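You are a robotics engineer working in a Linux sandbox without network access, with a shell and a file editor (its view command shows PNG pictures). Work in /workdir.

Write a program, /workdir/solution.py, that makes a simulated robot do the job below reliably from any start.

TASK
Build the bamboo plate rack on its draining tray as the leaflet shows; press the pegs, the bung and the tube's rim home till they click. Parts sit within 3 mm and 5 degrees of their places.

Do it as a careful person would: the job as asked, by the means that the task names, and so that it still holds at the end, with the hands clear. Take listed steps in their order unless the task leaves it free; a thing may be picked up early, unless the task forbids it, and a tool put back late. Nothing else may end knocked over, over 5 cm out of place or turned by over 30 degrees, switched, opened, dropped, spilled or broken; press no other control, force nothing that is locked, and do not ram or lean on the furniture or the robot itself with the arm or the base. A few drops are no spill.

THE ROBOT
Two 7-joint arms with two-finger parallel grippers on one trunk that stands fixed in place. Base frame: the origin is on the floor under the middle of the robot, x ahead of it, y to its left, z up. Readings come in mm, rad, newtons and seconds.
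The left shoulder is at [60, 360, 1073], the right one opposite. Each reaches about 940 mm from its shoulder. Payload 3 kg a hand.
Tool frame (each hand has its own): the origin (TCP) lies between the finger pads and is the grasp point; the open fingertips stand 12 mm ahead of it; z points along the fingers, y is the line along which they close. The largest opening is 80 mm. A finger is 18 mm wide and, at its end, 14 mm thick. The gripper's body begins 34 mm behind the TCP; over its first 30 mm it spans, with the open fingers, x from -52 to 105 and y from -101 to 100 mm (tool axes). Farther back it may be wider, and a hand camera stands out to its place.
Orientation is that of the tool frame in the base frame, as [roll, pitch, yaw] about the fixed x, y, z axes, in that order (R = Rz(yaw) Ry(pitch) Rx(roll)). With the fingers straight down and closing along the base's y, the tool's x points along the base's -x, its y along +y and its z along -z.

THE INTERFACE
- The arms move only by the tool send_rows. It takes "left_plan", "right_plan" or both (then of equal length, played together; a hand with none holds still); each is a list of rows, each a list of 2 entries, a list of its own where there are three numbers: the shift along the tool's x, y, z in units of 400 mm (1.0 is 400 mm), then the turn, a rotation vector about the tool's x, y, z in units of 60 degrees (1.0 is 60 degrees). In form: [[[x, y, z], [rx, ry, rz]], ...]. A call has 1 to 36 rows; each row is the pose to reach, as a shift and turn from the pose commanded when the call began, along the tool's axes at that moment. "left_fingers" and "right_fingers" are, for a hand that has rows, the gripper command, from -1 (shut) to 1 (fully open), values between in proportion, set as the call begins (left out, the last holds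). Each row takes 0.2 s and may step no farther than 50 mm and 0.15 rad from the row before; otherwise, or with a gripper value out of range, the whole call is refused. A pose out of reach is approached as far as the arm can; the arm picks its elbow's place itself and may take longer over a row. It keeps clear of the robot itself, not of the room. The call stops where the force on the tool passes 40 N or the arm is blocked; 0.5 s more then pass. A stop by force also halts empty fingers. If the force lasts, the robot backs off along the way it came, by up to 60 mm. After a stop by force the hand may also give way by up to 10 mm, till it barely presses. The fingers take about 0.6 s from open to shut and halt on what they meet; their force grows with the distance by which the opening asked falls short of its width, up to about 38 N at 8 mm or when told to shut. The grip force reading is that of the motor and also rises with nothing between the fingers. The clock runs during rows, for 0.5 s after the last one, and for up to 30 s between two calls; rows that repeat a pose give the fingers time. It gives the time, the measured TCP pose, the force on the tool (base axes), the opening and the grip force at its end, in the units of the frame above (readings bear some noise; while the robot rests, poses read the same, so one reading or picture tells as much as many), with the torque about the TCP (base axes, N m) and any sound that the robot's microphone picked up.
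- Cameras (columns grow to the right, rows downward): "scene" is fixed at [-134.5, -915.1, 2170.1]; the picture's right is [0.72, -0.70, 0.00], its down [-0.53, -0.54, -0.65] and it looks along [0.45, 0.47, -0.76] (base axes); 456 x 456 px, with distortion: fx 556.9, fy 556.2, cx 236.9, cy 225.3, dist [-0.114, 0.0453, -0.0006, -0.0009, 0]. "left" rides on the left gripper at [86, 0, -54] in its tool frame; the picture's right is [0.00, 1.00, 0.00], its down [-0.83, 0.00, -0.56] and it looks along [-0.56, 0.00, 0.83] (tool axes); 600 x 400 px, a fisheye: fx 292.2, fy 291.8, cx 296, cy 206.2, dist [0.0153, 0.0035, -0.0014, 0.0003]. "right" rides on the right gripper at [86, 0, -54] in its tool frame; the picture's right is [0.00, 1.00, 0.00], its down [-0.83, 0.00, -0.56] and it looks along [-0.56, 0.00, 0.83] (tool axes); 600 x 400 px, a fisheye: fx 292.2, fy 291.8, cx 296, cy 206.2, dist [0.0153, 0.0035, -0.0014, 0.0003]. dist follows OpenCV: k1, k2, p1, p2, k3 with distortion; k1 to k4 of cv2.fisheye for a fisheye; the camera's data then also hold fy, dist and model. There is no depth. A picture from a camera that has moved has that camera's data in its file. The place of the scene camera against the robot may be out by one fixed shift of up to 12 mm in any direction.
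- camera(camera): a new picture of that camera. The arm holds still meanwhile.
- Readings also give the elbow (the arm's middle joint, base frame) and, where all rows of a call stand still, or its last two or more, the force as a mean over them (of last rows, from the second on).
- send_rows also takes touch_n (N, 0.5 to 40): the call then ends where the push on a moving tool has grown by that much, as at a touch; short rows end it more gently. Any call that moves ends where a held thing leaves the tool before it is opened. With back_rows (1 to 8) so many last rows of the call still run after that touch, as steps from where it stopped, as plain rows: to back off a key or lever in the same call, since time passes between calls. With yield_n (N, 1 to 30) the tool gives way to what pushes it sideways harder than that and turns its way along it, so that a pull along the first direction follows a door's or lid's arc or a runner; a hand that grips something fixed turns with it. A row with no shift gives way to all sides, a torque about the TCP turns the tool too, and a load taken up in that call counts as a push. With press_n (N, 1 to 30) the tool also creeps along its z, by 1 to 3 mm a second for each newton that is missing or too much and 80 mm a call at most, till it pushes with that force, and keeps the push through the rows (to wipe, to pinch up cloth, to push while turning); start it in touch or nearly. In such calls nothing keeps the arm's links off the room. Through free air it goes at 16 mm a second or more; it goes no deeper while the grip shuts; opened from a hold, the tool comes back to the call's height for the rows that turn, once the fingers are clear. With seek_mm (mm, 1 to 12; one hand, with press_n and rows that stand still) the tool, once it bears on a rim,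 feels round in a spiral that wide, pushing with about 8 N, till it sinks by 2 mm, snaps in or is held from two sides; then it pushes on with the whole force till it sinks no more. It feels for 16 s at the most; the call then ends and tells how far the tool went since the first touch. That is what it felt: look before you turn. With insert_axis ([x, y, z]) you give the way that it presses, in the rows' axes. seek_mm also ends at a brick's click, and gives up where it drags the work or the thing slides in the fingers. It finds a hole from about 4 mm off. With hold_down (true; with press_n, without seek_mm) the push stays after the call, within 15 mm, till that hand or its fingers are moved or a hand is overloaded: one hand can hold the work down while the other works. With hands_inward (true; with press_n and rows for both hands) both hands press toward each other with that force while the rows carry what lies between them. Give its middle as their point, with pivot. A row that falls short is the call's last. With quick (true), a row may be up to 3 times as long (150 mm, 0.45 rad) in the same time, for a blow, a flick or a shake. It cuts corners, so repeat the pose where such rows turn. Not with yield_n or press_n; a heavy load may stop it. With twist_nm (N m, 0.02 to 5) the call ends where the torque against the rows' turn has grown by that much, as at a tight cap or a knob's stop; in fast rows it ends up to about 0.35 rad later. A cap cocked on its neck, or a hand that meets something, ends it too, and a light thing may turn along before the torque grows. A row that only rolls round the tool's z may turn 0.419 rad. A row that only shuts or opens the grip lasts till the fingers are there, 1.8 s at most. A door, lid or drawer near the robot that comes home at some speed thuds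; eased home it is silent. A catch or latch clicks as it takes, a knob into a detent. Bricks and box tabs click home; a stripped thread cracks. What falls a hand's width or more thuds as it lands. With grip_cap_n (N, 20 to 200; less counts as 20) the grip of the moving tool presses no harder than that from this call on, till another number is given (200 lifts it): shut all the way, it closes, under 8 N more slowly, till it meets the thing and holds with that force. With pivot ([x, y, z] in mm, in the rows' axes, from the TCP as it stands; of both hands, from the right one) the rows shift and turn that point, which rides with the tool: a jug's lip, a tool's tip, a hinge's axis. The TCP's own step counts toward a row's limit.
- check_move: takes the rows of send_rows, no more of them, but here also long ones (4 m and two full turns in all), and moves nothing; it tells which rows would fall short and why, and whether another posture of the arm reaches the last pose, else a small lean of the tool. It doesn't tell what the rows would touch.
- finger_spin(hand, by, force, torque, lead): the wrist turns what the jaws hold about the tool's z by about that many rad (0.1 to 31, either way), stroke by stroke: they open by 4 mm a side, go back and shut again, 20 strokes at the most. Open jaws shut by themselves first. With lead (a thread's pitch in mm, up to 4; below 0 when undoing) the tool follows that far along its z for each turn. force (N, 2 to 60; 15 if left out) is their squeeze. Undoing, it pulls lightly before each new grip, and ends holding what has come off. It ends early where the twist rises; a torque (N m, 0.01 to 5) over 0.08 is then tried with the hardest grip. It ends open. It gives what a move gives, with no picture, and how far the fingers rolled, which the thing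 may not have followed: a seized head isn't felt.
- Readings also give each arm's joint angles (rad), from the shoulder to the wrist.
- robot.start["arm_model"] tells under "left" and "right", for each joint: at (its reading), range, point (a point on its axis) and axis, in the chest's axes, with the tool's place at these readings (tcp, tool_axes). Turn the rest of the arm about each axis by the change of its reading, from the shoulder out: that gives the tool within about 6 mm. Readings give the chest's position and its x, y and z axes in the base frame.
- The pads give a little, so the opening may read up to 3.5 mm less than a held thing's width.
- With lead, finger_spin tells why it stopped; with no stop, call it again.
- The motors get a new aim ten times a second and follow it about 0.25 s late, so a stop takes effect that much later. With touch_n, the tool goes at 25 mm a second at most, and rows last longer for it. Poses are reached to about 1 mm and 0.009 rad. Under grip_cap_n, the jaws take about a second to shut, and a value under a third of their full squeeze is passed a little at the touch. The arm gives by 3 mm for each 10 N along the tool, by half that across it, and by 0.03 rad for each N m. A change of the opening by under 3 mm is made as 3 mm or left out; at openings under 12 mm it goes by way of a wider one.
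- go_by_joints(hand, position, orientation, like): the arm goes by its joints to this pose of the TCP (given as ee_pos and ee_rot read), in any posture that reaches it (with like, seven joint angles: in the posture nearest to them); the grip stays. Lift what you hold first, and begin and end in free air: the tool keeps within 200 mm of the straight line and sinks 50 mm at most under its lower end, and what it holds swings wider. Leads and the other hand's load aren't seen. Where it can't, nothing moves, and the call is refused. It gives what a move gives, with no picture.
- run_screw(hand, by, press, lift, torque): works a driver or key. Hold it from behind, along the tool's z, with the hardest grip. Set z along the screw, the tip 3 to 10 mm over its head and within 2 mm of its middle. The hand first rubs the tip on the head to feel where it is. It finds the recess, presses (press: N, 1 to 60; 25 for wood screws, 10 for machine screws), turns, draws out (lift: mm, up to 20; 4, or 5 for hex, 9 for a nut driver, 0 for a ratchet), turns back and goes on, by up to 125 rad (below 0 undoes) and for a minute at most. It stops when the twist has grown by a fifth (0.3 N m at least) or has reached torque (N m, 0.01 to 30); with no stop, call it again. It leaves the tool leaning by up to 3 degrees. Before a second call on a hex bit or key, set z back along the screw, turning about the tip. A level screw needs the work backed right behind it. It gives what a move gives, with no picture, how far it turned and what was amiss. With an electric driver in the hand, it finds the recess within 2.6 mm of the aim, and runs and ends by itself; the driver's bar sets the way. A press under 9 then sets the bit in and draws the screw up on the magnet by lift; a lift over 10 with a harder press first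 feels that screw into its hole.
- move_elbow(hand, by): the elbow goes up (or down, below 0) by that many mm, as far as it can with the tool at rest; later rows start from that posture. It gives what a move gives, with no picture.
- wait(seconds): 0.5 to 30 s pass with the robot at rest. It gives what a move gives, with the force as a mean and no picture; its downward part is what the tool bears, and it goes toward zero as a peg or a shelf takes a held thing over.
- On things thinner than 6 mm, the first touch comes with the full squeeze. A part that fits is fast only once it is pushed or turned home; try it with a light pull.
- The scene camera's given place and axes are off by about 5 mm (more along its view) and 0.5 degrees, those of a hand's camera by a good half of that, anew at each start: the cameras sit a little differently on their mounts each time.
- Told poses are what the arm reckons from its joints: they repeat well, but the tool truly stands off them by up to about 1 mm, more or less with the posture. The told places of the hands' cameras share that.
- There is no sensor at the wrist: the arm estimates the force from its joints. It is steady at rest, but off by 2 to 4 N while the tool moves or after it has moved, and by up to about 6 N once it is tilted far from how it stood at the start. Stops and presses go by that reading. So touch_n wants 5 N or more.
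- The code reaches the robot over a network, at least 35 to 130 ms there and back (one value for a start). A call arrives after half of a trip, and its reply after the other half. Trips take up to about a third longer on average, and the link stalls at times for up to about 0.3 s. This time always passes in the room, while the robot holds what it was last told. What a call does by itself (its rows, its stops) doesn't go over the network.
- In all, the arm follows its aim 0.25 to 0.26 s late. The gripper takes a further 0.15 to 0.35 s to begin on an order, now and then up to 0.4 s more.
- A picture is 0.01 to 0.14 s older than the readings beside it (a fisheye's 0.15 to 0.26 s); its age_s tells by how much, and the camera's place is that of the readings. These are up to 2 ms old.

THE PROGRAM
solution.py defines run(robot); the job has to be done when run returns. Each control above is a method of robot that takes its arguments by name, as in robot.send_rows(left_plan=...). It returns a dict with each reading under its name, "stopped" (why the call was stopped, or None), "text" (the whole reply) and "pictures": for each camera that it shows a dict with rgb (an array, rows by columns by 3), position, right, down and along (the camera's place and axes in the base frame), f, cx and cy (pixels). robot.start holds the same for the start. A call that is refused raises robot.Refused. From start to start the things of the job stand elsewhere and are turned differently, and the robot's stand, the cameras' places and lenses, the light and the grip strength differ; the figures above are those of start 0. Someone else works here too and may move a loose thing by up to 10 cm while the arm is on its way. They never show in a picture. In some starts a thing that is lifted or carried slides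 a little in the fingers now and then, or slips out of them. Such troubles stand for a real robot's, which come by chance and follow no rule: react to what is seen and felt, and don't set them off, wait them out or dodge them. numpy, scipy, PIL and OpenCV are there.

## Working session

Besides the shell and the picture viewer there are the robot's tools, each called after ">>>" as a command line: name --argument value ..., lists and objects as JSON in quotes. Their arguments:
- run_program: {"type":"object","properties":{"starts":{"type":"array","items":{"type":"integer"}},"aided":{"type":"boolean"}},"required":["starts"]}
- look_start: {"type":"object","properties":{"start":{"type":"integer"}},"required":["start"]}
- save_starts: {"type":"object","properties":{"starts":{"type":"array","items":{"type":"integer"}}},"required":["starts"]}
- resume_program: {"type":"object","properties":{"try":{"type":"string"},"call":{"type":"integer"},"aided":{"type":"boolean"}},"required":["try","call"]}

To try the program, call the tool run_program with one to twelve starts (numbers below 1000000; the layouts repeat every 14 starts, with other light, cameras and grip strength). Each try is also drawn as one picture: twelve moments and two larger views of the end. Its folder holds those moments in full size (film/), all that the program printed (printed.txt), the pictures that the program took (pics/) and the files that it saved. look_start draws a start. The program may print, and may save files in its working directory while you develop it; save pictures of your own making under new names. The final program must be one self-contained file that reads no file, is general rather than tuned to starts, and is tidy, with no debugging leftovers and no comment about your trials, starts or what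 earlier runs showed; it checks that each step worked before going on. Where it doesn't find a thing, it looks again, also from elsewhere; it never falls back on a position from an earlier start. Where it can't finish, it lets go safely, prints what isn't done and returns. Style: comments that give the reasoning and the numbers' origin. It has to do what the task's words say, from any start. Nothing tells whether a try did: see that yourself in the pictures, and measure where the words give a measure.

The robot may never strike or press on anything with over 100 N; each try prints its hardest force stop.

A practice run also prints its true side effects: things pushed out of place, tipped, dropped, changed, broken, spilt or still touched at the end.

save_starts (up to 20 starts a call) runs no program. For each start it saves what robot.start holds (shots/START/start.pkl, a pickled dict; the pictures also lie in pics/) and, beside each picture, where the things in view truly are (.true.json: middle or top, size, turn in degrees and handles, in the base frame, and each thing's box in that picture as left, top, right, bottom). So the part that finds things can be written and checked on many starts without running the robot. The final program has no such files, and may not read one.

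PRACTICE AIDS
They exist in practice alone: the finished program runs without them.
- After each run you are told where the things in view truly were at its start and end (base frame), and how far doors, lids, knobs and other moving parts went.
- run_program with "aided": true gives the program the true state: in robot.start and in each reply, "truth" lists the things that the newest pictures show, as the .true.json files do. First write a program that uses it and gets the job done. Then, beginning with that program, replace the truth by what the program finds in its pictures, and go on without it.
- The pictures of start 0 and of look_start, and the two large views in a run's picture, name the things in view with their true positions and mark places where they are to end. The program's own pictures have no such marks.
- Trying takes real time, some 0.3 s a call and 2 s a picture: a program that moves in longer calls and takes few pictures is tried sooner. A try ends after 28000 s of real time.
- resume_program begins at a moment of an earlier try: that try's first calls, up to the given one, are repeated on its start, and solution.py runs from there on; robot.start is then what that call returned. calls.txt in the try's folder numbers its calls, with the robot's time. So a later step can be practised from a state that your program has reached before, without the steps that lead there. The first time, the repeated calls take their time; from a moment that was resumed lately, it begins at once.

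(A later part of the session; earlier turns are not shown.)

```bash
cd /workdir; cat src/c_search.py src/c_trace.py; cat tmp/t_loc.py
```

```text
# ----------------------------------------------------------------------------
# Searching: top views made from the pictures give rough places, which the edge fit then checks.
# ----------------------------------------------------------------------------

CELL = 2.0
AREA = ((440.0, 1100.0), (-760.0, 760.0))  # x and y of all that the arms could reach on the table


def ramp(values, zero, one):
    return np.clip((values - zero) / (one - zero), 0, 1)


def colour_masks(picture):
    """How much each pixel is of each colour (0 to 1), and whether it shows the scene at all."""
    if picture.masks is None:
        rows, columns = np.indices(picture.rgb.shape[:2])[:, ::4, ::4]
        pixels = np.stack([columns, rows], axis=-1).reshape(-1, 2).astype(float)
        rays = picture.rays(pixels)
        free = picture.shows(pixels) & np.isinf(cast(picture.eye, rays, solids_of([picture.hand]))[0])
        free = ndimage.binary_erosion(free.reshape(rows.shape), border_value=1)
        # The table is the least red of what lies in the middle of the work area.
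        ground = picture.eye + rays * ((TABLE_Z - picture.eye[2]) / np.minimum(rays[:, 2:], -1e-3))
        central = (np.abs(ground[:, 0] - 760) < 220) & (np.abs(ground[:, 1]) < 600)
        looks = cv2.GaussianBlur(picture.looks, (0, 0), 3)[::4, ::4][free & central.reshape(rows.shape)]
        table = np.median(looks[looks[:, 1] < np.percentile(looks[:, 1], 35)], axis=0)
        bright, red, yellow = (picture.looks - table).transpose(2, 0, 1)
        warm = ramp(red, 0.15, 0.32) * ramp(red + yellow, 0.25, 0.45)
        orange = ramp(red, 0.62, 0.8) * ramp(bright, -0.7, -0.4)
        pale = ramp(red - yellow, 0.12, 0.28) * ramp(red + yellow, 0.4, 0.25)
        picture.masks = dict(wood=warm * (1 - orange), orange=orange, grey=pale, white=pale * ramp(bright, 0.25, 0.6),
                             green=ramp(red, 0.17, 0.09),
                             seen=cv2.resize(free.astype(np.float32), picture.rgb.shape[1::-1]))
    return picture.masks


def top_view(pictures, colour, height, area):
    """A colour's share on the level at this height, over all pictures; 0.5 where none shows it."""
    xs, ys = np.meshgrid(*(np.arange(low, high, CELL) for low, high in area), indexing="ij")
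    points = np.stack([xs, ys, np.full_like(xs, TABLE_Z + height)], axis=-1)
    total, weights = np.full(xs.shape, 0.5e-4), np.full(xs.shape, 1e-4)
    for picture in pictures:
        masks, pixels = colour_masks(picture), picture.project(points)
        # Steep views count most: they show the least of a thing's sides.
        steepness = np.maximum(unit(picture.eye - points)[..., 2], 0)
        weight = (sample(masks["seen"], pixels) > 0.99) * picture.shows(pixels) * steepness ** 4
        total += weight * sample(masks[colour].astype(np.float32), pixels)
        weights += weight
    return (total / weights).astype(np.float32)


def match(view, within, around, yaw):
    """Score each place by the colour's share in the points within less that in the points around."""
    size = int(np.ceil(np.linalg.norm(around, axis=1).max() / CELL)) + 1
    kernel, turn = np.zeros((2 * size + 1,) * 2, np.float32), pose_of(yaw=yaw)[:2, :2]
    for points, sign in ((within, 1), (around, -1)):
        cells = np.round(points @ turn.T / CELL).astype(int) + size
        np.add.at(kernel, (cells[:, 0], cells[:, 1]), sign / len(points))
    return cv2.filter2D(view, -1, kernel, borderType=cv2.BORDER_REPLICATE)


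def best_places(view, within, around, yaws, area, count):
    """The best few (score, x, y, yaw), at least 16 mm apart."""
    best, best_yaw = np.full(view.shape, -np.inf), np.zeros(view.shape)
    for yaw in yaws:
        score = match(view, within, around, yaw)
        best_yaw[score > best] = yaw
        best = np.maximum(best, score)
    peaks = np.argwhere(best == ndimage.maximum_filter(best, 17))
    peaks = sorted(peaks, key=lambda cell: -best[tuple(cell)])[:count]
    return [(best[i, j], area[0][0] + i * CELL, area[1][0] + j * CELL, best_yaw[i, j]) for i, j in peaks]


def flat_grid(half_x, half_y):
    return np.stack(np.meshgrid(np.arange(-half_x, half_x + 1), np.arange(-half_y, half_y + 1)), -1).reshape(-1, 2)


def outline_points(thing):
    """Points just inside and just outside a thing's outline as seen from above."""
    grid = flat_grid(*np.ceil([thing.shape.radius + 14] * 2))
    heights = {apply(thing.pose, solid.centre)[2].round(1) for solid in thing.shape.solids}
    distance = np.min([distance_to(thing, np.c_[grid, np.full(len(grid), z)]) for z in heights], axis=0)
    return grid[(distance < -0.9) & (distance > -14)], grid[(distance > 3) & (distance < 11)]


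def find_table(pictures):
    """The outline of the table top: the rectangle round all green patches over 60 mm wide."""
    cells = np.argwhere(ndimage.binary_opening(top_view(pictures, "green", 0, AREA) > 0.6, np.ones((30, 30))))
    return cv2.boxPoints(cv2.minAreaRect(np.float32(cells * CELL + np.array(AREA)[:, 0])))


def inside(outline, points):
    """How far each point lies inside a convex outline."""
    normals = unit(np.roll(outline, -1, axis=0) - outline)[:, ::-1] * [1, -1]
    normals *= np.sign((outline.mean(axis=0) - outline[0]) @ normals[0])
    return (points[..., :2] @ normals.T - np.sum(outline * normals, axis=1)).min(axis=-1)


def find_leaflet(pictures):
    """The leaflet stands behind the work: a long white edge with green in front of it."""
    area = ((820.0, 1180.0), AREA[1])
    band = flat_grid(5, 225)
    ends = np.vstack([flat_grid(5, 8) + [8, sign * 240] for sign in (-1, 1)] * 12)
    view = top_view(pictures, "white", 6, area)
    places = best_places(view, band + [14, 0], np.vstack([band - [8, 0], ends]), np.arange(-30, 31, 2), area, 1)
    score, x, y, yaw = places[0]
    return Thing("leaflet", pose_of((x, y, TABLE_Z), yaw)) if score > 0.35 else None


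# For each kind: its colour, the height of the cut that is matched, and the angle after which that cut repeats.
SEARCH = {"tray": ("grey", 11.0, 180), "tube": ("wood", 100.0, 0), "holder": ("wood", 13.0, 180),
          "rail": ("wood", 19.0, 180), "foot": ("wood", 14.0, 180), "bung": ("orange", 16.0, 0),
          "rim": ("white", 10.5, 180), "sieve": ("grey", 7.0, 0)}


def nearest_pictures(pictures, thing, count=3):
    showing = [picture for picture in pictures for pixel in [picture.project(thing.middle)]
               if picture.shows(pixel, margin=10) and sample(colour_masks(picture)["seen"], [[pixel]]) > 0.99]
    return sorted(showing, key=lambda picture: np.linalg.norm(picture.eye - thing.middle))[:count]


def is_gone(picture, thing, scene):
    """Whether the picture shows the bare table in much of the place of a wooden thing near by."""
    pixels = picture.project(thing.middle + 0.75 * (thing.points - thing.middle))
    own, rest = (cast(picture.eye, picture.rays(pixels), solids_of(things))[0]
                 for things in ([thing], [picture.hand] + [other for other in scene if other is not thing]))
    shown = picture.shows(pixels) & (own < np.minimum(rest, 350))
    return shown.mean() > 0.2 and sample(colour_masks(picture)["green"], [pixels[shown]]).mean() > 0.4


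def footprint(thing):
    return cv2.convexHull(np.float32(thing.points[:, :2]))[:, 0]


def overlaps(thing, scene, depth=3.0):
    """Whether a thing on the table would lie that deep in another one; hollow things count as filled."""
    standing = [other for other in scene if other.points[:, 2].min() < TABLE_Z + 1]
    return (clearance(np.vstack([thing.points, thing.middle]), 0, scene) < -depth
            or any(inside(footprint(other), thing.middle) > 0 for other in standing))


def search(pictures, thing, scene, table=None, candidates=6):
    """Move a thing, with what sits in it, to where the pictures show it on the table; tells whether they do."""
    colour, height, period = SEARCH[thing.kind]
    others = [other for other in scene if thing not in other.lineage()]
    within, around = outline_points(Thing(thing.kind, np.eye(4)))
    view = top_view(pictures, colour, height, AREA)
    if thing.kind == "tube":  # only the tube is wood both low down and this high up
        view = np.minimum(view, top_view(pictures, colour, 50.0, AREA))
    yaws = np.arange(0, max(period, 1), np.clip(150 / thing.shape.radius, 2, 6))
    before, found = thing.pose, []
    for score, x, y, yaw in best_places(view, within, around, yaws, AREA, 60):
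        # The holder looks the same from both ends, so it is taken to be turned as little as possible.
        yaw = yaw_of(before) + wrapped(yaw - yaw_of(before), 180)
        for turn in (0, 180) if thing.kind == "tray" else (0,):
            thing.pose = pose_of((x, y, TABLE_Z), yaw + turn)
            views = nearest_pictures(pictures, thing)
            if (score < 0.15 or len(found) >= candidates or not views or overlaps(thing, others)
                    or table is not None and inside(table, thing.middle) < -10):
                continue
            # The cameras may not be calibrated yet, so each picture is given some play for the check.
            play = [Unknown(view.sway, 1.5, 0.4, np.eye(4)) for view in views]
            fit(views, [lying_flat(thing)] + play, scene, reaches=(12, 6, 3))
            share, total = agreement(views, thing, scene, within=1.5, plain_only=thing.kind != "tray")
            found.append((share * (total > 8), thing.pose))
            for unknown in play:
                unknown.undo()
    share, pose = max(found, key=lambda entry: entry[0], default=(0, None))
    note("search", thing.kind, [entry[0] for entry in found])
    thing.pose = pose if share > 0.45 else before
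    return share > 0.45


# ----------------------------------------------------------------------------
# Tracing a part that has fallen, however it lies. What the known things don't explain in
# several pictures outlines it in space; the edge fit then tells which way up it is.
# ----------------------------------------------------------------------------

COLOURS = {"bung": "orange", "rim": "white", "sieve": "grey"}  # all else is wood
MAY_LOOK = {"wood": (WOOD, BROWN, HOLE, ORANGE), "orange": (ORANGE,), "white": (WHITE, STEEL), "grey": (WHITE, STEEL)}
RANDOM = np.random.default_rng(0)


def evidence(picture, colour, scene, table):
    """At half size: up to 1 where a part of this colour shows, -1 where none can be; and the known things' distance."""
    masks = colour_masks(picture)
    rows, columns = np.indices(picture.rgb.shape[:2])[:, ::2, ::2]
    rays = picture.rays(np.stack([columns, rows], axis=-1).astype(float))
    distance, look = (values.reshape(rows.shape) for values in cast(picture.eye, rays.reshape(-1, 3), solids_of(scene)))
    ground = picture.eye + rays * ((TABLE_Z - picture.eye[2]) / np.minimum(rays[..., 2:], -1e-3))
    look[(look == TABLE) & (inside(table, ground) < 8)] = UNKNOWN
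    explained = ndimage.binary_dilation(np.isin(MATERIAL[look], MAY_LOOK[colour] + (UNKNOWN,)), iterations=2)
    # On its own colour, a part shows only by shading where the known surface should be even.
    depth = np.minimum(distance, 2000.0)
    even = ((ndimage.maximum_filter(look, 5) == ndimage.minimum_filter(look, 5)) & (look != UNKNOWN)
            & (ndimage.maximum_filter(np.abs(ndimage.laplace(depth)), 3) < 2))
    shading = ramp(ndimage.morphological_gradient(picture.looks[::2, ::2, 0], 3), 0.06, 0.2) * even
    share = masks[colour][::2, ::2]
    score = np.where(explained, np.maximum(share, shading) * (1 + shading), 2 * share) - 1
    return score.astype(np.float32), depth.astype(np.float32)


class Trace:
    """The evidence for a part in each cell of the space over an area, up to 150 mm high."""

    def __init__(self, pictures, kind, scene, table, area):
        self.kind, self.shape = kind, SHAPES[kind]
        limits = np.array([*area, (TABLE_Z, TABLE_Z + 150)])
        self.corner, self.cell = limits[:, 0], np.cbrt(np.prod(np.diff(limits)) / 1e6)  # a million cells
        axes = [np.arange(low + self.cell / 2, high, self.cell, dtype=np.float32) for low, high in limits]
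        self.points = np.stack(np.meshgrid(*axes, indexing="ij"), axis=-1)
        total, count = np.zeros((2, *self.points.shape[:3]), np.float32)
        for picture in pictures:
            score, depth = evidence(picture, COLOURS.get(kind, "wood"), scene, table)
            for index, points in enumerate(self.points):
                pixels = picture.project(points)
                shown = (picture.shows(pixels) & (sample(picture.masks["seen"], pixels) > 0.99)
                         & (np.linalg.norm(points - picture.eye, axis=-1) < sample(depth, pixels / 2) + 3))
                total[index] += shown * sample(score, pixels / 2)
                count[index] += shown
        self.grid = total / np.maximum(count, 3)
        body = RANDOM.uniform(self.shape.low, self.shape.high, (4000, 3))
        depth = distance_to(Thing(kind, np.eye(4)), body)
        self.body = body[(-3 < depth) & (depth < -0.5)][:200] - self.shape.middle

    def scores(self, middles, turns):
        points = self.body @ turns.as_matrix().transpose(0, 2, 1) + middles[:, None]
        cells = np.floor((points - self.corner) / self.cell).astype(int) + 1
        cells = np.clip(cells, 0, np.add(self.grid.shape, 1))
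        return np.pad(self.grid, 1, constant_values=-1)[tuple(cells.transpose(2, 0, 1))].mean(axis=1)

    def take_best(self, count=3000):
        """The best score and pose, by breeding from the best of many; that place is then struck out."""
        blurred = ndimage.uniform_filter(np.maximum(self.grid, 0) ** 3, max(2, int(8 / self.cell))).ravel().clip(1e-9)
        middles = self.points.reshape(-1, 3)[RANDOM.choice(blurred.size, count, p=blurred / blurred.sum(dtype=float))]
        # Most things come to rest standing or lying, a few leaning.
        leans = RANDOM.choice([0, 30], count, p=[0.7, 0.3]) * RANDOM.normal(size=count)
        pitches = RANDOM.choice([0, 90], count) + leans
        turns = Rotation.from_euler("ZY", np.c_[RANDOM.uniform(0, 360, count), pitches], degrees=True)
        scores = self.scores(middles, turns)
        for spread in np.geomspace(0.3 * self.shape.radius + 2, 1.0, 12):
            best = np.argsort(-scores)[:count // 15]
            parents = np.resize(best, count)
            sizes = spread * RANDOM.random((count, 1)) * (np.arange(count) >= len(best))[:, None]
            middles = middles[parents] + sizes * RANDOM.normal(size=(count, 3))
            turns = Rotation.from_rotvec(sizes / self.shape.radius * RANDOM.normal(size=(count, 3))) * turns[parents]
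            scores = self.scores(middles, turns)
        best = scores.argmax()
        pose = from_twist(np.r_[middles[best], turns[best].as_rotvec()]) @ pose_of(-self.shape.middle)
        near = np.linalg.norm(self.points - middles[best], axis=-1) < self.shape.radius + 5
        apart = distance_to(Thing(self.kind, pose), self.points[near]) >= 5
        self.grid[near] = np.minimum(self.grid[near], apart)
        return scores[best], pose


def ends_of(kind):
    """The turns that put either end up, for parts whose edges tell one end from the other."""
    return (0,) if kind in ("tube", "sieve") else (0, 180)


def end_over_end(kind, angle=180):
    return turned(np.eye(4), pose_of(pitch=angle), SHAPES[kind].middle)


def vote_on_top(picture, sieve, scene):
    """Above 0 if a picture bears out which of the sieve's faces is its top, the one in which holes show."""
    facing = unit(picture.eye - sieve.middle) @ sieve.pose[:3, 2]
    points = apply(sieve.pose, np.insert(flat_grid(14, 14), 2, SIEVE_HEIGHT * (facing > 0), axis=1))
    pixels, others = picture.project(points), [picture.hand] + [thing for thing in scene if thing is not sieve]
    behind = cast(picture.eye, picture.rays(pixels), solids_of(others))[0]
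    shown = picture.shows(pixels) & (behind > np.linalg.norm(points - picture.eye, axis=1))
    if not shown.any():
        return 0.0
    # The holes make the brightness flicker by 5 to 12 per cent; on the underside the grain makes it less than 1.
    bright = picture.looks[..., 0]
    flicker = np.median(np.abs(sample(bright - cv2.GaussianBlur(bright, (0, 0), 2.5), [pixels[shown]])))
    return facing ** 3 * shown.mean() * np.log(flicker / 0.025 + 0.1)


def seems_upended(pictures, part, scene, before):
    """Whether a part whose edges are alike at both ends has been fitted the wrong way round."""
    if part.kind == "tube":  # nothing shows it; but a tube that tips over or rolls leaves its lower end nearest
        return part.pose[:3, 2] @ (part.middle - before[:3, 3]) < 0
    return part.kind == "sieve" and sum(vote_on_top(picture, part, scene) for picture in pictures) < 0


def alike_poses(kind, pose):
    """The poses that fill much the same space: a bar's rolls, either end up, and the turns of the rim's bar."""
    shape = SHAPES[kind]
    axis, middle = pose[:3, :3] @ AXES[kind], apply(pose, shape.middle)
    axis *= np.copysign(1, axis[2])
    heading, slope = np.degrees(np.arctan2(axis[1], axis[0])), np.degrees(np.arcsin(min(axis[2], 1)))
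    if kind in BARS:
        turns = [pose_of(pitch=-slope, roll=roll) for roll in range(0, 360, 30)]
    else:
        turns = [pose_of(pitch=90 - slope + flip) @ pose_of(yaw=yaw)
                 for flip in ends_of(kind) for yaw in (range(0, 180, 30) if kind == "rim" else (0,))]
    poses = [pose_of(middle, heading) @ turn @ pose_of(-shape.middle) for turn in turns]
    # Views from above hardly tell how a disc leans: by 20 degrees on the tray's wall, by 25 on the socket, or not.
    if kind == "sieve":
        poses += [rested(kind, pose_of(middle, yaw, lean) @ pose_of(-shape.middle), TABLE_Z + floor)
                  for yaw in range(0, 360, 45) for lean, floor in ((20, 0), (25, TRAY_FLOOR))]
        poses += [rested(kind, pose_of(middle), TABLE_Z + floor) for floor in (TRAY_FLOOR, SOCKET_TOP)]
    return poses


def squared(thing):
    """The thing's pose, turned the least way to stand or lie level."""
    up = thing.pose[2, :3]
    sides = np.vstack([np.eye(3), -np.eye(3)] if thing.kind in BARS else [UP, -UP, unit(up * [1, 1, 0])])
    side = thing.pose[:3, :3] @ sides[(sides @ up).argmax()]
    turn = Rotation.align_vectors([UP], [side])[0].as_rotvec()
    return turned(thing.pose, from_twist(np.r_[0, 0, 0, turn]), thing.middle)


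def locate(pictures, part, scene, table, centre):
    """Move a part to where the pictures show it within 180 mm of centre; tells whether they do."""
    def free():
        return [Unknown(part, 4.0, 8.0, pose_of(part.middle))] + [swaying(picture) for picture in pictures]

    def level():
        return [lying_flat(part, 4.0, 8.0)] + [swaying(picture) for picture in pictures]

    others, before = [thing for thing in scene if part not in thing.lineage()], part.pose
    trace = Trace(pictures, part.kind, others, table, centre[:2, None] + np.array(both(180.0)))
    for _ in range(3):
        score, pose = trace.take_best()
        note("   trace", part.kind, score, apply(pose, part.shape.middle), pose[:3, :3] @ AXES[part.kind])
        if score < 0.05:
            break
        guesses = [Guess(alike, free, (9, 5, 3), 0) for alike in alike_poses(part.kind, pose)]
        best_fit(pictures, part, scene, guesses, plain_only=False)
        # Where it fits as well lying level on the table or the tray's floor, that gives its height better.
        ends = [squared(part) @ end_over_end(part.kind, flip) for flip in ends_of(part.kind)]
        guesses = [Guess(rested(part.kind, end, TABLE_Z + floor), level, (4, 3), 0)
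                   for end in ends for floor in (0, TRAY_FLOOR)]
        guesses += [Guess(part.pose, free, (3,), 0.06), Guess(before, level, (4, 3), -0.02)]
        if best_fit(pictures, part, scene, guesses, plain_only=False) > 0.45:
            if seems_upended(pictures, part, scene, before):
                part.pose = part.pose @ end_over_end(part.kind)
            note("   votes", [vote_on_top(picture, part, scene) for picture in pictures if part.kind == "sieve"])
            return True
    part.pose = before
    return False
from dev import *
import time,re
def case(run,n,kind,verbose=True):
    S=shots(run); ps=[p for p in S if n-7<=p.number<=n and p.what=='round']; last=[p for p in S if p.number==n and p.what=='found'][0]
    scene=last.scene; before=ps[0].scene
    idx=[i for i,t in enumerate(scene) if t.kind==kind]; i=max(idx,key=lambda i:np.linalg.norm(scene[i].pose-before[i].pose))
    part=scene[i]; logged=part.middle,part.pose[2,:3].copy(); part.attach(None); part.pose=before[i].pose
    VERBOSE[0]=verbose; t=time.time(); ok=locate(ps,part,scene,table_of(run),part.middle)
    print(run,n,kind,ok,part.middle,part.pose[2,:3],'logged',*logged,'%.0fs'%(time.time()-t),flush=True); return ps,part,scene
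if __name__=='__main__':
    for a in sys.argv[1:]:
        run,n,kind=a.split(':'); case(run,int(n),kind)
```

```bash
cd /workdir; sed -n 1,380p src/f_job.py
```

```text
# ----------------------------------------------------------------------------
# The job.
# ----------------------------------------------------------------------------

COUNTS = {"tube": 1, "holder": 1, "rail": 2, "foot": 2, "bung": 1, "rim": 1, "sieve": 1}
PRESSED = ("bung", "peg", "rim")
HEADROOM = 18.0  # over all things on a way; a part may slide some 10 mm down in the fingers
SAGS = {"peg": 10.0}  # more room yet under a peg, which can slide 23 mm and still hang by its top
MOST_MOVES, MOST_TROUBLES = 16, 6  # for one part; righting it alone may take four moves


def note(*words):
    pass


def miss_of(pose, goal):
    """Shift (mm) and turn (degrees) from a pose to its goal, in the goal's axes."""
    twist = to_twist(inverse(goal) @ pose)
    return twist[:3], np.degrees(twist[3:])


def strays_by(part, seat):
    """How far a part's edges lie from where they would in the seat, whichever way round it fits."""
    return np.abs(distance_to(seat, part.points) - distance_to(part, part.points)).max()


def approach_height(kind):
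    return GRIPS[kind].entry + HEADROOM + SAGS.get(kind, 0) + 6


def sounding_offset(seat):
    """A peg first comes down on the rail's top, beside its hole, which tells how far it reaches."""
    return 6 * seat.parent.pose[:3, 1] * (seat.kind == "peg")


class Job:
    def __init__(self, robot):
        self.link = Link(robot)
        self.arms = [Arm(self.link, side) for side in ("left", "right")]
        self.scene, self.table = [], None
        self.tray, self.tray_origin = None, None
        self.working = None  # the arm that is not parked
        self.load = None  # the part in its fingers
        self.load_gap, self.hold = None, None  # their gap, and the tool in the part's frame, as known without a picture
        self.slid = 0.0  # how far the load has been felt to slide down since the grasp
        self.vouched_for = None  # a thing that was doubted, and then found where it was taken to be
        self.columns = {}  # of each peg in the holder
        self.clicked, self.fallen, self.fitted = set(), set(), []

    def all_but(self, *things):
        return [thing for thing in self.scene if not set(things) & set(thing.lineage())]

    # -- moving about ---------------------------------------------------------

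    def room_on(self, arm, way):
        """The least room that the hand and its load have at each of these poses."""
        way, things = np.array(way), self.all_but(self.load)
        world = apply_all(way, hand_points(round(arm.gap)))
        if self.load:
            lowest = raised(way @ self.load.local, -SAGS.get(self.load.kind, 0))
            world = np.hstack([world, apply_all(lowest, self.load.shape.points[::4])])
        return np.min([clearance(world, 0, things), clearance(arm.posture(way)[3], WRIST_RADIUS, things),
                       world[..., 2].min(axis=1) - TABLE_Z], axis=0)

    def cleared(self, arm, way):
        """The poses, kept within reach and raised where they would pass too near to anything."""
        for _ in range(30):
            way = [arm.within_reach(tool) for tool in way]
            lack = HEADROOM - self.room_on(arm, way)
            if lack.max() <= 0:
                break
            lifts = ndimage.maximum_filter1d(np.where(lack > 0, lack + 5, 0), 3)
            way = [raised(tool, lift) for tool, lift in zip(way, lifts)]
        return way

    def carrying_way(self, arm, start, goal):
        """A load goes low, round tall things rather than over them, and well inside the table's edge."""
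        low, ways = min(start[2, 3], goal[2, 3]), []
        aside = unit(np.cross(UP, (goal - start)[:3, 3]))
        for bulge in (0, -70, 70, -140, 140, -220, 220):
            way = [start] + arm.line(start, goal, step=20 / (1 + abs(bulge) / 250))
            way = [raised(shifted(tool, bulge * np.sin(angle) * aside), (low - tool[2, 3]) * (0 < angle < np.pi))
                   for tool, angle in zip(way, np.linspace(0, np.pi, len(way)))]
            way = np.array(self.cleared(arm, way))
            way[:, 2, 3] = ndimage.grey_closing(way[:, 2, 3], 7, mode="nearest")  # no short dips
            middles = (way @ self.load.local @ pose_of(self.load.shape.middle))[:, :3, 3]
            risks = 50 + way[:, 2, 3] - low + 5 * np.maximum(70 - inside(self.table, middles), 0)
            ways.append((np.linalg.norm(np.diff(middles[:, :2], axis=0), axis=1) @ risks[1:], list(way)))
            if risks.max() < 90 and not bulge:
                break
        return min(ways, key=lambda entry: entry[0])[1]

    def engage(self, arm):
        """One hand works at a time."""
        if self.working not in (None, arm):
            self.park(self.working)
        self.working = arm

    def travel(self, arm, goal, opening=None):
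        """Up, across and down."""
        self.engage(arm)
        start = arm.aim
        if self.load:
            # The first stretch is slow and straight up, out of whatever the part stands in.
            lifted = raised(start, np.clip(HEADROOM - self.room_on(arm, [start])[0], 0, HEADROOM))
            way = arm.line(start, lifted, 6) + arm.through([lifted] + self.carrying_way(arm, lifted, goal) + [goal], 24)
        else:
            stops = [start, goal]
            # Turning a tilted hand sweeps the wrist past its straight posture, where the joints run to their ends.
            if abs(arm.angles(goal)[0] - arm.angles(start)[0]) > 45:
                stops[1:1] = [tool_pose(tool[:3, 3], arm.angles(tool)[0]) for tool in stops]
            way = [start] + arm.through(stops, 40)
            if np.linalg.norm((goal - start)[:2, 3]) > 60:  # over everything, wherever it may have been moved to
                way = [raised(tool, max(TABLE_Z + 150 - tool[2, 3], 0)) for tool in way]
            way = self.cleared(arm, way)
            way = arm.line(start, way[0], 25) + arm.through(way, 45) + arm.line(way[-1], goal, 25)
        self.go(arm, way, opening=opening, settle=2)

    def feel(self, arm, way, **options):
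        """A move that may end early, at a touch; tells why it did."""
        stopped = arm.follow(way, **options)
        if self.load and arm.gap < self.load_gap - 5:
            part, self.load = self.load, None
            part.attach(None)
            part.pose = rested(part.kind, part.pose)
            note("SLIPPED", part.kind, part.middle)
            raise Trouble(f"the {part.kind} slipped out of the fingers")
        return stopped

    def go(self, arm, way, **options):
        """A move that has to arrive."""
        stopped = self.feel(arm, way, **options)
        shift, turn = miss_of(arm.tool, way[-1])
        if stopped:
            raise Trouble(stopped)
        if np.linalg.norm(shift) > 6 or np.linalg.norm(turn) > 3:
            arm.fell_short = True
            raise Trouble("the arm fell short of its way")

    def seek(self, arm, width):
        """Bear down lightly and feel round in a spiral this wide, till the tool sinks."""
        self.feel(arm, [arm.aim], settle=3, seek_mm=width, press_n=8, insert_axis=list(-arm.tool[2, :3]))

    def rise(self, arm, by, step=23):
        self.feel(arm, arm.line(arm.aim, raised(arm.aim, by), step), settle=2)

    def park(self, arm):
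        """High over the table's end: clear of the other arm, and far enough out not to fold over the shoulder."""
        spot = tool_pose((660, arm.sign * 500, 990), 0)
        if arm.twisted:  # it may be unable to turn the hand, so it goes there as it is
            self.engage(arm)
            self.rise(arm, (spot - arm.aim)[2, 3])
            self.feel(arm, arm.line(arm.aim, shifted(arm.aim, (spot - arm.aim)[:3, 3])))
            arm.untwist(spot)
        else:
            self.travel(arm, spot)
        self.working = None

    # -- looking --------------------------------------------------------------

    def view_from(self, arm, view):
        """A picture from this pose, or from as near to it as the arm gets."""
        if arm.fell_short:
            self.park(arm)
        with contextlib.suppress(Trouble):
            self.travel(arm, self.cleared(arm, [view])[0], FULL_OPENING)
        return arm.picture()

    def overview(self, shift, close_up):
        """Pictures of the whole table from above and, with close_up, of its middle from three sides."""
        views = [(720, 470, 1010, -180, 34), (720, 260, 1010, -180, 34), (690, 50, 1010, -180, 34)]
        views += [(720, 40, 880, yaw, 0) for yaw in (-180, -90, 0)] * close_up
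        return [self.view_from(arm, tool_pose((x + shift[0], arm.sign * (y + shift[1]), z), arm.sign * yaw, tilt))
                for arm, (x, y, z, yaw, tilt) in itertools.product(self.arms, views)]

    def survey(self):
        """Find everything and calibrate the cameras; if something is missing, look again from elsewhere."""
        for arm in self.arms:
            self.park(arm)
        for shift in ((0, 0), (-70, 70), (30, -50)):
            missing = self.take_stock(self.overview(shift, close_up=True))
            if not missing:
                return
            self.scene = []
        raise Trouble(f"the {missing} is nowhere to be seen")

    def take_stock(self, pictures):
        """Build the scene from the pictures; returns the kind of the first thing that they don't show."""
        self.tray = Thing("tray", np.eye(4))
        self.scene = [self.tray]
        if not search(pictures, self.tray, self.scene, candidates=2):
            return "tray"
        self.calibrate(pictures, (10, 6, 4, 3))
        self.table = find_table(pictures)
        self.scene += filter(None, [find_leaflet(pictures)])
        for kind, count in COUNTS.items():
            for _ in range(count):
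                thing = Thing(kind, np.eye(4))
                self.scene.append(thing)
                for index, at in enumerate(HOLDER_HOLES if kind == "holder" else []):
                    self.scene.append(Thing("peg", pose_of((*at, PEG_IN_HOLDER)), parent=thing))
                    self.columns[self.scene[-1]] = index // 2
                if not search(pictures, thing, self.scene, self.table):
                    return kind
        self.calibrate(pictures, (4, 3, 2.5))
        self.tray_origin = self.tray.middle
        note("surveyed", "all", pictures[-1])
        return None

    def calibrate(self, pictures, reaches):
        things = [lying_flat(thing) for thing in self.scene if thing.parent is None and thing.kind != "leaflet"]
        mounts = [Unknown(arm.mount, (3, 3, 5), 0.4, np.eye(4)) for arm in self.arms]
        fit(pictures, things + mounts + [swaying(picture) for picture in pictures], self.scene, reaches)

    def refit(self, pictures, thing):
        """Fit a thing at rest, with all that sits in it, to near pictures; tells whether it is there.

        It is first taken to be where it was: a wide search can lock on to shading in a poorly seen direction.
        """
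        before = thing.pose
        guesses = [Guess(before, lambda: [lying_flat(thing, 1.5, 0.7)], (9, 5, 3), 0),
                   Guess(before, lambda: [lying_flat(thing, 10, 10)], (24, 12, 6, 3), 0.1)]
        # A thing that lies against another shows poorly, so less will do once a look from all sides has vouched for it.
        least = 0.25 if thing is self.vouched_for else 0.5
        there = best_fit(pictures, thing, self.scene, guesses, enough=0.8, within=2.0) >= least
        if not there:
            thing.pose = before
        note("refit", thing.kind, there, miss_of(thing.pose, before), pictures[-1])
        return there

    def still_there(self, arm, thing):
        """A near look before a grasp, at the thing and at those that the hand might run into."""
        picture, expected, base = arm.picture(), thing.middle, thing.lineage()[-1]
        if not self.refit([picture], base) or np.linalg.norm(thing.middle - expected) > 6:
            raise Trouble(f"the {base.kind} is not where it was", base)
        for other in self.all_but(base, self.tray, self.vouched_for):
            if other.kind in BARS + ("tube", "holder") and is_gone(picture, other, self.scene):
                raise Trouble(f"the {other.kind} is not where it was", other)

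    def look_round(self, centre):
        """Four pictures of a place, with the camera looking straight down from 260 mm and from four sides."""
        arm = self.working if self.working and abs(centre[1]) < 150 else self.arms[int(centre[1] < 0)]
        pictures = []
        for dx, dy in ((10, 0), (-70, 120), (-160, 0), (-70, -120)):
            spot = (centre[0] + dx, centre[1] + dy, TABLE_Z + 170)
            view = tool_pose(spot, arm.heading(spot) + 180, 34)  # tilted in the arm's plane, or the arm would twist
            pictures.append(self.view_from(arm, view))
            note("round", "view", pictures[-1])
        return pictures

    def find_in(self, pictures, thing, centre):
        if thing.kind not in GRIPS:
            return search(pictures, thing, self.scene, self.table)
        place = Thing(thing.kind, thing.pose, parent=thing.parent)
        if not locate(pictures, thing, self.scene, self.table, centre):
            return False
        if thing.parent and strays_by(thing, place) < 2.5:
            thing.pose = place.pose
        else:
            thing.attach(None)
        return True

    def find_again(self, thing):
        """Find a thing anew, and whatever near it may have been knocked; failing that, search the whole table."""
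        centre = expected = thing.middle
        for last_try in (False, True):
            pictures = self.look_round(centre)
            near = [other for other in self.all_but(thing) if other.parent is None and other.kind != "leaflet"
                    and distance_to(other, centre) < 80]
            lost = [other for other in near if not self.refit(pictures, other)] + [thing]
            # The largest first, or a foot might be taken for a part of a rail. Till then the rest explain nothing.
            lost.sort(key=lambda other: -other.shape.radius)
            scene, found = self.scene, set()
            for index, other in enumerate(lost):
                self.scene = [entry for entry in scene if not set(lost[index + 1:]) & set(entry.lineage())]
                if self.find_in(pictures, other, centre):
                    found.add(other)
            self.scene = scene
            note("found", thing.kind, [(other.kind, other in found) for other in lost], thing.middle, thing.pose[2, :3], pictures[-1])
            if thing in found:
                self.vouched_for = thing if np.linalg.norm(thing.middle - expected) < 4 else None
                return
            if last_try:
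                raise Trouble(f"the {thing.kind} is nowhere to be seen")
            pictures = self.overview((0, 0), close_up=False)
            if thing.kind in GRIPS:
                _, pose = Trace(pictures, thing.kind, self.all_but(thing), self.table, AREA).take_best()
                centre = apply(pose, thing.shape.middle)
            elif search(pictures, thing, self.scene, self.table):
                centre = thing.middle

    def refit_load(self, picture):
        """Fit the held part, which may have slid down in the fingers and swung about the pads as it did."""
        part, tool = self.load, picture.tool
        # Small parts show too little of that: a guess would fit by chance. A peg's slide is felt instead.
        large, slid = part.kind in BARS + ("tube", "rim"), abs(self.slid) > 1.8
        slides = (0, 5, 10, 15) if large else (0,)
        swings = (0, -6, 6, -12, 12) if large or (part.kind == "peg" and slid) else (0,)
        # With less than 15 mm of it left between the pads, a peg may lean toward either of them as well.
        dangles = part.kind == "peg" and self.slid > 15
        leans = (0, -4, 4, -8, 8) if dangles else (0,)
        play = 2.0 if dangles else 0.7, 2.0 if part.kind in BARS or slid else 1.0, 0.7
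        guesses = [Guess(raised(tool @ pose_of(pitch=swing, roll=lean) @ inverse(self.hold), -slide),
                         lambda: [pinched(part, tool, play), swaying(picture)], (8, 4, 3),
                         0.04 * np.count_nonzero([slide, swing, lean]))
                   for slide, swing, lean in itertools.product(slides, swings, leans)]
        share = best_fit([picture], part, self.scene, guesses, enough=0.8 if part.kind in BARS else np.inf)
        note("held", part.kind, share, miss_of(part.pose, guesses[0].pose), picture)
        if share < 0.5:  # a guess can fit that well by chance
            part.pose = guesses[0].pose

    def sight(self, picture, seat):
        """Fit the held part and its seat in one picture, so that the camera's errors cancel."""
        part = self.load
        before = part.pose, seat.pose  # dev
        loose = (2.0, 2.0, 2.0) if part.kind in BARS else (2.0, 2.0, 0.3)
        unknowns = [swaying(picture), Unknown(part, loose, 1.0, pose_of(part.pose[:3, 3]))]
        unknowns += [lying_flat(thing, 1.0, 0.5) for thing in seat.lineage()[1:]]
        fit([picture], unknowns, self.scene, (8, 4, 3, 2.5))
        note("sight", part.kind, miss_of(part.pose, before[0]), miss_of(seat.pose, before[1]),
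             agreement([picture], part, self.scene), agreement([picture], self.tray, self.scene), picture)

    def looks_seated(self, arm, part):
        """Whether a picture shows a part in the place where it was let go; if so, its pose is refined."""
        picture, place = arm.picture(), part.local.copy()
        self.refit([picture], self.tray)
        unknowns = [swaying(picture), lying_flat(self.tray, 3, 2), lying_flat(part, 1.5, 1, 1.5, 1.5)]
        fit([picture], unknowns, self.scene, (6, 3, 2.5))
        share, seen = agreement([picture], part, self.scene)[0], inverse(place) @ part.local
        off = np.linalg.norm(apply(seen, part.shape.points) - part.shape.points, axis=1).max()
        note("placed", part.kind, off, miss_of(part.local, place), share, picture)
        seated = share >= 0.35 and off <= 4
        part.local = place @ pose_of((*seen[:2, 3], 0), yaw_of(seen)) if seated else place
        return seated

    # -- handling -------------------------------------------------------------

    def grasp(self, arm, tool, width):
        self.go(arm, arm.line(arm.aim, raised(tool, 32), step=10))
        self.feel(arm, arm.line(arm.aim, tool, step=4), touch_n=10)
        if np.linalg.norm((arm.tool - tool)[:3, 3]) > 3:
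            raise Trouble("something is in the way of the fingers")
        arm.set_fingers(0)
        note("gripped", arm.gap, miss_of(arm.tool, tool))
        if not width - 3.5 < arm.gap < width + 2:  # the pads give by up to 3.5 mm
            arm.set_fingers(min(width + 16, FULL_OPENING))
            raise Trouble("the fingers did not close on what they should")

    def take(self, part, plan):
        arm = plan.arm
        if arm.twisted:
            self.park(arm)
        with arm.trying(part.pose @ plan.pick @ plan.hold) as tool:
            self.travel(arm, raised(tool, LOOK_HEIGHT), plan.width + GRIPS[part.kind].play)
            self.still_there(arm, part)
            self.grasp(arm, part.pose @ plan.pick @ plan.hold, plan.width)
        part.pose = part.pose @ plan.pick
        part.attach(arm)
        self.load, self.load_gap, self.hold, self.slid = part, arm.gap, inverse(part.local), 0.0

    def tool_for(self, plan, height, askew=0.0):
        """The tool pose that holds the load this high above where it is to be let go."""
        return raised(release_pose(plan.goal), height) @ pose_of(yaw=askew) @ plan.put @ inverse(self.load.local)

    def height_over(self, plan):
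        return (self.load.pose - release_pose(plan.goal) @ plan.put)[2, 3]

    def let_go(self, plan):
        part, self.load = self.load, None
        part.attach(plan.goal.parent)
        part.pose = plan.goal.pose
        plan.arm.set_fingers(plan.width + GRIPS[part.kind].play)
        self.rise(plan.arm, LOOK_HEIGHT)

    def set_down(self, plan):
        """Lower the load till it touches the table."""
        arm = plan.arm
        with arm.trying(self.tool_for(plan, 0)):
```

```bash
cd /workdir; sed -n 380,722p src/f_job.py
```

```text
        with arm.trying(self.tool_for(plan, 0)):
            self.travel(arm, self.tool_for(plan, 24))
            self.refit_load(arm.picture())
            self.feel(arm, arm.line(arm.aim, self.tool_for(plan, 4), step=3)
                      + arm.line(self.tool_for(plan, 4), self.tool_for(plan, -10), step=1.2), touch_n=6)
        note("down", self.load.kind, self.height_over(plan), miss_of(self.load.pose, plan.goal.pose))
        self.let_go(plan)

    def viewpoint(self, plan):
        """A pose beside the seat from which a picture tells most about both the load and the seat."""
        arm, part, seat = plan.arm, self.load, plan.goal
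        # The arm ignores turns under half a degree, so a bar arrives turned by more and is then turned true.
        above = self.tool_for(plan, approach_height(part.kind), askew=1.5 * (part.kind in BARS))
        views = [shifted(above, 30 * (seat.pose @ pose_of(yaw=angle))[:3, 0])
                 for angle in ((90, 270) if part.kind in BARS else range(0, 360, 45))]
        costs = []
        for view, room, reach in zip(views, self.room_on(arm, views), arm.posture(np.array(views))[0]):
            picture, load = arm.last_picture.foreseen(view), Thing(part.kind, view @ part.local)
            scene = self.all_but(part) + [load]
            doubts = (doubt(picture, pinched(load, view), scene, load.pose[:3, 3]),
                      doubt(picture, lying_flat(seat.parent, 3, 1), scene, seat.pose[:3, 3]))
            note("   view", doubts, room, reach)
            costs.append(np.log(np.hypot(*doubts)) - min(room, HEADROOM) / 10 - min(reach, 30) / 20)
        return views[np.argmin(costs)]

    def take_aim(self, plan):
        """Find how the load sits in the fingers, and how its seat lies to it; tells whether that held good."""
        arm, part, seat = plan.arm, self.load, plan.goal
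        self.travel(arm, self.viewpoint(plan))
        picture = arm.picture()
        if not self.refit([picture], self.tray):
            raise Trouble("the tray is not where it was", self.tray)
        self.refit_load(picture)
        self.sight(picture, seat)
        # The height in the fingers is known better from the grasp than from a picture, unless the part has slid.
        slide = (arm.tool @ inverse(self.hold) @ pose_of(part.shape.middle))[2, 3] - part.middle[2]
        if abs(slide) < 3:
            part.pose = raised(part.pose, slide)
        entry = GRIPS[part.kind].entry
        high, low = (shifted(self.tool_for(plan, height), sounding_offset(seat))
                     for height in (approach_height(part.kind), entry + 8))
        self.go(arm, arm.line(arm.aim, high, step=12))
        if part.kind not in BARS:  # these fit more tightly, so they get a nearer look
            if self.feel(arm, arm.line(arm.aim, low, step=4), settle=2, touch_n=10):
                note("early", part.kind, self.height_over(plan))
                return not self.has_slid(self.height_over(plan) - entry)
            self.sight(arm.picture(), seat)
        return True

    def tap(self, plan, offset):
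        """Lower the load till it touches, this far off the seat's middle; returns its height."""
        arm, entry = plan.arm, GRIPS[self.load.kind].entry
        above = shifted(self.tool_for(plan, entry + 3), offset)
        clear = raised(arm.aim, max(above[2, 3] - arm.aim[2, 3], 0))
        if not self.feel(arm, arm.line(arm.aim, clear, 4) + arm.line(clear, above, 4), settle=1, touch_n=12):
            arm.aim = arm.tool  # what the joints' friction has left undone is added to the next rows
            self.feel(arm, arm.line(above, raised(above, -entry - 7), step=1.1), touch_n=7)
        note("tap", self.load.kind, self.height_over(plan), offset[:2], (self.load.pose - release_pose(plan.goal) @ plan.put)[:2, 3])
        return self.height_over(plan)

    def has_slid(self, above):
        """Take in that the load touched this much higher than it should; tells whether that calls for a new look."""
        slide = max(above, -2 - max(self.slid, 0))  # nothing slides up, so it must have missed what it was to touch
        self.load.pose, self.hold = raised(self.load.pose, -slide), raised(self.hold, slide)
        self.slid += slide
        return abs(above) > 1.8

    def probe(self, plan, taps, leeway):
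        """Lower the load into its seat. Where it lands on the edge, lift it and try a little aside.

        Tapping drags nothing along and can't lever the part round in the pads, as feeling along the edge could.
        """
        arm, kind, grip = plan.arm, self.load.kind, GRIPS[self.load.kind]
        if kind == "peg" and self.has_slid(self.tap(plan, sounding_offset(plan.goal)) - grip.entry - 0.4):
            return False
        for count in range(taps):
            # A sunflower spiral, as close as the seats are wide: they take a part that is up to 0.8 mm off.
            height = self.tap(plan, pose_of(yaw=137.5 * count)[:3, 0] * np.sqrt(count) * 0.75)
            if height > grip.entry + 2.5:
                return not self.has_slid(height - grip.entry)
            if kind == "peg" and grip.within < height < grip.entry - 0.4:  # caught in the hole's mouth
                self.seek(arm, 2)
                note("sought", kind, self.height_over(plan))
            if self.height_over(plan) < grip.within + leeway:
                return self.height_over(plan) > -3  # any lower, it has gone down past the seat
        return False

    def insert(self, plan):
        # The tool stands up to 1 mm off its told height, so later rounds are content with a little less depth.
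        for taps, leeway in ((6, 0), (8, 0.6), (10, 0.6), (16, 0.6)):
            if (self.take_aim(plan) and self.probe(plan, taps, leeway)) or self.link.clicks:  # a click: it is fast
                return
            self.rise(plan.arm, GRIPS[self.load.kind].entry + 10 - self.height_over(plan), step=6)
        raise Trouble(f"the {self.load.kind} does not go in")

    def press(self, arm, part, home, forces):
        """Press a part down, no harder than it takes; tells whether it is home, as it is with the tool at that pose."""
        for force in forces:
            # The arm gives by 0.3 mm a newton, and the stop comes a quarter of a second late.
            depth = max((arm.tool - home)[2, 3], 0) + 0.6 * force + 3
            self.feel(arm, arm.line(arm.aim, raised(arm.aim, -depth), step=1.2), touch_n=force)
            height = (arm.tool - home)[2, 3]
            note("pressed", part.kind, force, height, self.link.clicks)
            if self.link.clicks and part.kind in PRESSED:
                self.clicked.add(part)
                return True
            # Only bung and rim are sure to click: a peg stays silent in a hole that is not its own.
            if part.kind not in ("bung", "rim") and -4 < height < 2.5:
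                return True
        return False

    def push(self, part, seat, forces, offsets=(0,)):
        """Press on the top of a part that lies in its seat, with the fingertips; tells whether it is home."""
        opening = 46.0 * (part.kind == "rim")  # which is pressed on its ring
        arm, home = plan_push(self.arms, seat, offsets, opening, self.all_but(part))
        if not arm:
            raise Trouble(f"there is no room to press the {part.kind} down")
        self.travel(arm, raised(home, 25), opening)
        is_home = self.press(arm, part, home, forces)
        if part.kind in BARS and not is_home:  # an end that has stayed on an edge is rubbed about till it drops in
            self.seek(arm, 4)
            note("sought", part.kind, (arm.tool - home)[2, 3])
            is_home = self.press(arm, part, home, forces)
        self.rise(arm, LOOK_HEIGHT)
        return is_home

    def feels_seated(self, part, seat):
        """Touch both ends of a bar: one that has stayed on a bracket, or out of its notch, stands 5 mm high or more."""
        tops = {"foot": (62, 15), "rail": (90, 54, 18)}.get(part.kind)  # clear of notches and holes
        return not tops or all(self.push(part, seat, (8,), sign * np.array(tops)) for sign in (-1, 1))

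    def drag(self, part):
        """Draw a part that no hand can take into the open, with the shut fingers pressing on it."""
        arm, tool, shift = plan_drag(self.arms, part, self.all_but(part), self.table)
        note("drag", part.kind, arm and (arm.side, arm.angles(tool), tool[:3, 3], shift))
        if not arm:
            raise Trouble(f"no hand can take the {part.kind}")
        self.travel(arm, raised(tool, 25), 0)
        self.feel(arm, arm.line(arm.aim, raised(tool, -10), step=1.2), touch_n=6)
        pressed = raised(arm.aim, -2.5)  # the arm gives, which makes some 10 N
        self.feel(arm, arm.through([arm.aim, pressed, shifted(pressed, shift)], 4), touch_n=30)
        part.pose = shifted(part.pose, (arm.tool - pressed)[:3, 3] * [1, 1, 0])

    def pull_tray(self):
        """Slide the tray nearer by its wall, if it stands too far off."""
        arm, hold, shift = plan_pull(self.arms, self.tray, self.tray_origin, self.scene, self.table)
        if not arm:
            return
        note("pull", arm.side, shift, hold[:3, 3])
        self.travel(arm, raised(self.tray.pose @ hold, LOOK_HEIGHT), WALL_OPENING)
        self.still_there(arm, self.tray)
        self.grasp(arm, self.tray.pose @ hold, WALL_WIDTH)
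        self.feel(arm, arm.line(arm.aim, shifted(arm.aim, shift), step=4), touch_n=15)
        self.tray.pose = shifted(self.tray.pose, (arm.tool - self.tray.pose @ hold)[:3, 3] * [1, 1, 0])
        arm.set_fingers(WALL_OPENING)
        self.rise(arm, LOOK_HEIGHT)
        self.still_there(arm, self.tray)

    def empty_hand(self):
        """Set aside what the hand holds, and lift the hand clear."""
        arm = self.load.parent if self.load else self.working
        if arm and arm.twisted:
            self.park(arm)
        elif arm and not self.load:
            self.rise(arm, LOOK_HEIGHT)
        if self.load:
            plan = plan_aside(self.arms, self.load, self.all_but(self.load), self.table)
            if not plan.arm:
                raise Trouble(f"there is no room to put the {self.load.kind} down")
            self.set_down(plan)

    # -- the leaflet's steps --------------------------------------------------

    def put_in(self, plan):
        """Put the load into its seat, press it home where it has to click, and make sure of that."""
        arm, part = plan.arm, self.load
        self.link.clicks = 0
        self.insert(plan)
        # Pegs click at 15 N, bung and rim mostly at 24. Harder than that a part would slide up in the fingers.
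        is_home = part.kind in PRESSED and self.press(arm, part, self.tool_for(plan, 0), (15, 24))
        self.let_go(plan)
        if part.kind == "sieve":  # it can hardly be seen in the socket
            is_home = self.push(part, part, (10,))
        elif part.kind in PRESSED:
            is_home = is_home or self.push(part, part, (24, 36))
        else:
            is_home = self.looks_seated(arm, part) and self.feels_seated(part, part)
        may_stay_silent = part.kind == "rim" and part.parent in self.fallen
        if not is_home and not may_stay_silent:
            raise Trouble(f"the {part.kind} does not sit right")

    def sort_out(self, doubtful, seat):
        """Empty the hand and find out where a thing is; tells whether it turns out to be in the seat."""
        self.empty_hand()
        may_be_in_socket = doubtful.kind == seat.kind == "sieve" and strays_by(doubtful, seat) < 40
        if may_be_in_socket and self.push(doubtful, seat, (10,)):
            doubtful.pose = seat.pose
        else:
            self.find_again(doubtful)
        if doubtful.kind != seat.kind or seat.kind in PRESSED:
            return False
        seated = strays_by(doubtful, seat) < 2.5 and self.feels_seated(doubtful, seat)
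        doubtful.attach(seat.parent if seated else None)
        return seated

    def install(self, seat, parts):
        """Bring one of the parts to the seat, and return it. After any trouble: empty the hand, look, start afresh.

        A seat that rides on nothing stands for any free place on the table.
        """
        troubles, part, doubtful = 0, None, None
        for arm in self.arms:
            arm.failures = []
        for _ in range(MOST_MOVES):
            try:
                if doubtful and self.sort_out(doubtful, seat):
                    return doubtful
                doubtful = None
                if seat.kind in BARS + ("bung",):  # once pegs stand, no hand gets at the tray's wall
                    self.pull_tray()
                plans = {part: plan_step(self.arms, part, seat, self.scene, self.table) for part in parts}
                part = min(plans, key=lambda part: plans[part].cost)
                plan, parts = plans[part], [part]
                if not plan.arm:
                    doubtful = part
                    self.drag(part)
                    continue
                note("plan", part.kind, plan.arm.side, plan.cost, plan.arm.angles(part.pose @ plan.pick @ plan.hold),
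                     plan.arm.angles(plan.goal.pose @ plan.put @ plan.hold), plan.hold[:3, 3], plan.goal.middle, plan.goal.pose[2, :3], plan.goal.parent is not None)
                if turns_to_go(part.kind, part.pose):
                    self.fallen.add(part)
                    doubtful = part  # once turned and set down, it may roll or tip
                self.take(part, plan)
                if plan.goal.parent:
                    with plan.arm.trying(self.tool_for(plan, 0)):
                        self.put_in(plan)
                    return part
                self.set_down(plan)
                if not seat.parent:
                    return part
            except Trouble as trouble:
                note("TROUBLE", trouble)
                troubles += 1
                if troubles > MOST_TROUBLES:
                    raise
                doubtful = trouble.thing or doubtful or part or self.tray
        raise Trouble(f"the {seat.kind} can't be brought to its place")

    def loose(self, kind):
        return [thing for thing in self.all_but(self.tray) if thing.kind == kind]

    def mount(self, kind, base, yaw=0.0):
        """Fill all seats of this kind on the base; returns the parts."""
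        parts = []
        for local in SEATS[kind]:
            parts.append(self.install(Thing(kind, base.pose @ local @ pose_of(yaw=yaw), parent=base), self.loose(kind)))
            self.fitted.append(kind)
        return parts

    def fill(self, rail):
        """Press five pegs home. A peg clicks in one hole only and slides through freely in the others.

        The holder keeps them in the order of the holes, but neither it nor the rail shows from which end.
        So a peg that stays silent is moved on, and each click or silence tells more about the order.
        """
        seats = [Thing("peg", rail.pose @ local, parent=rail) for local in SEATS["peg"]]
        orders, silent, stray = [seats, seats[::-1]], set(), None
        free = sorted(seats, key=lambda seat: -np.linalg.norm(seat.middle - self.arms[1].shoulder))
        while free:
            pairs = [(seat, peg) for seat in free for peg in ([stray] if stray else self.loose("peg"))
                     if (seat, peg) not in silent]
            pairs = [(seat, peg) for seat, peg in pairs
                     if any(order[self.columns[peg]] is seat for order in orders)] or pairs
            if not pairs:
                raise Trouble("a peg clicks in none of the free holes")
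            seat = pairs[0][0]
            peg = self.install(seat, [peg for other, peg in pairs if other is seat])
            clicked = peg in self.clicked
            note("PEG", self.columns[peg], seats.index(seat), clicked)
            orders = [order for order in orders if (order[self.columns[peg]] is seat) == clicked]
            stray = None if clicked else peg
            if clicked:
                free.remove(seat)
                self.fitted.append("peg")
            else:
                silent.add((seat, peg))

    def set_up_tube(self):
        """The tube, then its rim. The tube's ends look alike, but the rim clicks on one of them only.

        So if the tube has fallen over and the rim stays silent, both come off again and the tube is turned round.
        """
        for _ in range(3):
            tube, = self.mount("tube", self.tray)
            rim, = self.mount("rim", tube, yaw_of(self.tray.pose) - yaw_of(tube.pose))  # with its bar along the tray
            if rim in self.clicked:
                return
            del self.fitted[-2:]
            self.install(Thing("rim", np.eye(4)), [rim])
            tube.attach(None)
            tube.pose = tube.pose @ end_over_end("tube")
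        raise Trouble("the rim clicks on neither end of the tube")

    def build(self):
        """The leaflet's steps, in their order."""
        self.mount("bung", self.tray)
        self.mount("foot", self.tray)
        for rail in self.mount("rail", self.tray):
            self.fill(rail)
        self.mount("sieve", self.tray)
        self.set_up_tube()

    def withdraw(self):
        """Leave both hands empty and clear of the work."""
        for _ in range(3):
            with contextlib.suppress(Trouble):
                self.empty_hand()
                break
        if self.load:  # with no place to put it, it is lowered on to whatever lies under it
            arm, self.load = self.load.parent, None
            arm.follow(arm.line(arm.aim, raised(arm.aim, TABLE_Z - arm.aim[2, 3]), step=2), touch_n=6)
            arm.set_fingers(min(arm.gap + 10, FULL_OPENING))
            self.rise(arm, LOOK_HEIGHT)
        if self.working:
            self.park(self.working)


def run(robot):
    job = Job(robot)
    try:
        job.survey()
        job.build()
    except Exception as trouble:  # whatever has gone wrong, the hands still have to be emptied
        note(__import__("traceback").format_exc())
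        missing = Counter(COUNTS, peg=len(HOLDER_HOLES)) - Counter(job.fitted + ["holder"])
        print(f"Not finished: {trouble}.")
        print("Still to be fitted:", ", ".join(f"{count} x {kind}" for kind, count in missing.items()))
    else:
        print("The rack is built.")
    try:
        job.withdraw()
    except Trouble as trouble:
        print("The hands could not be moved clear:", trouble)
```

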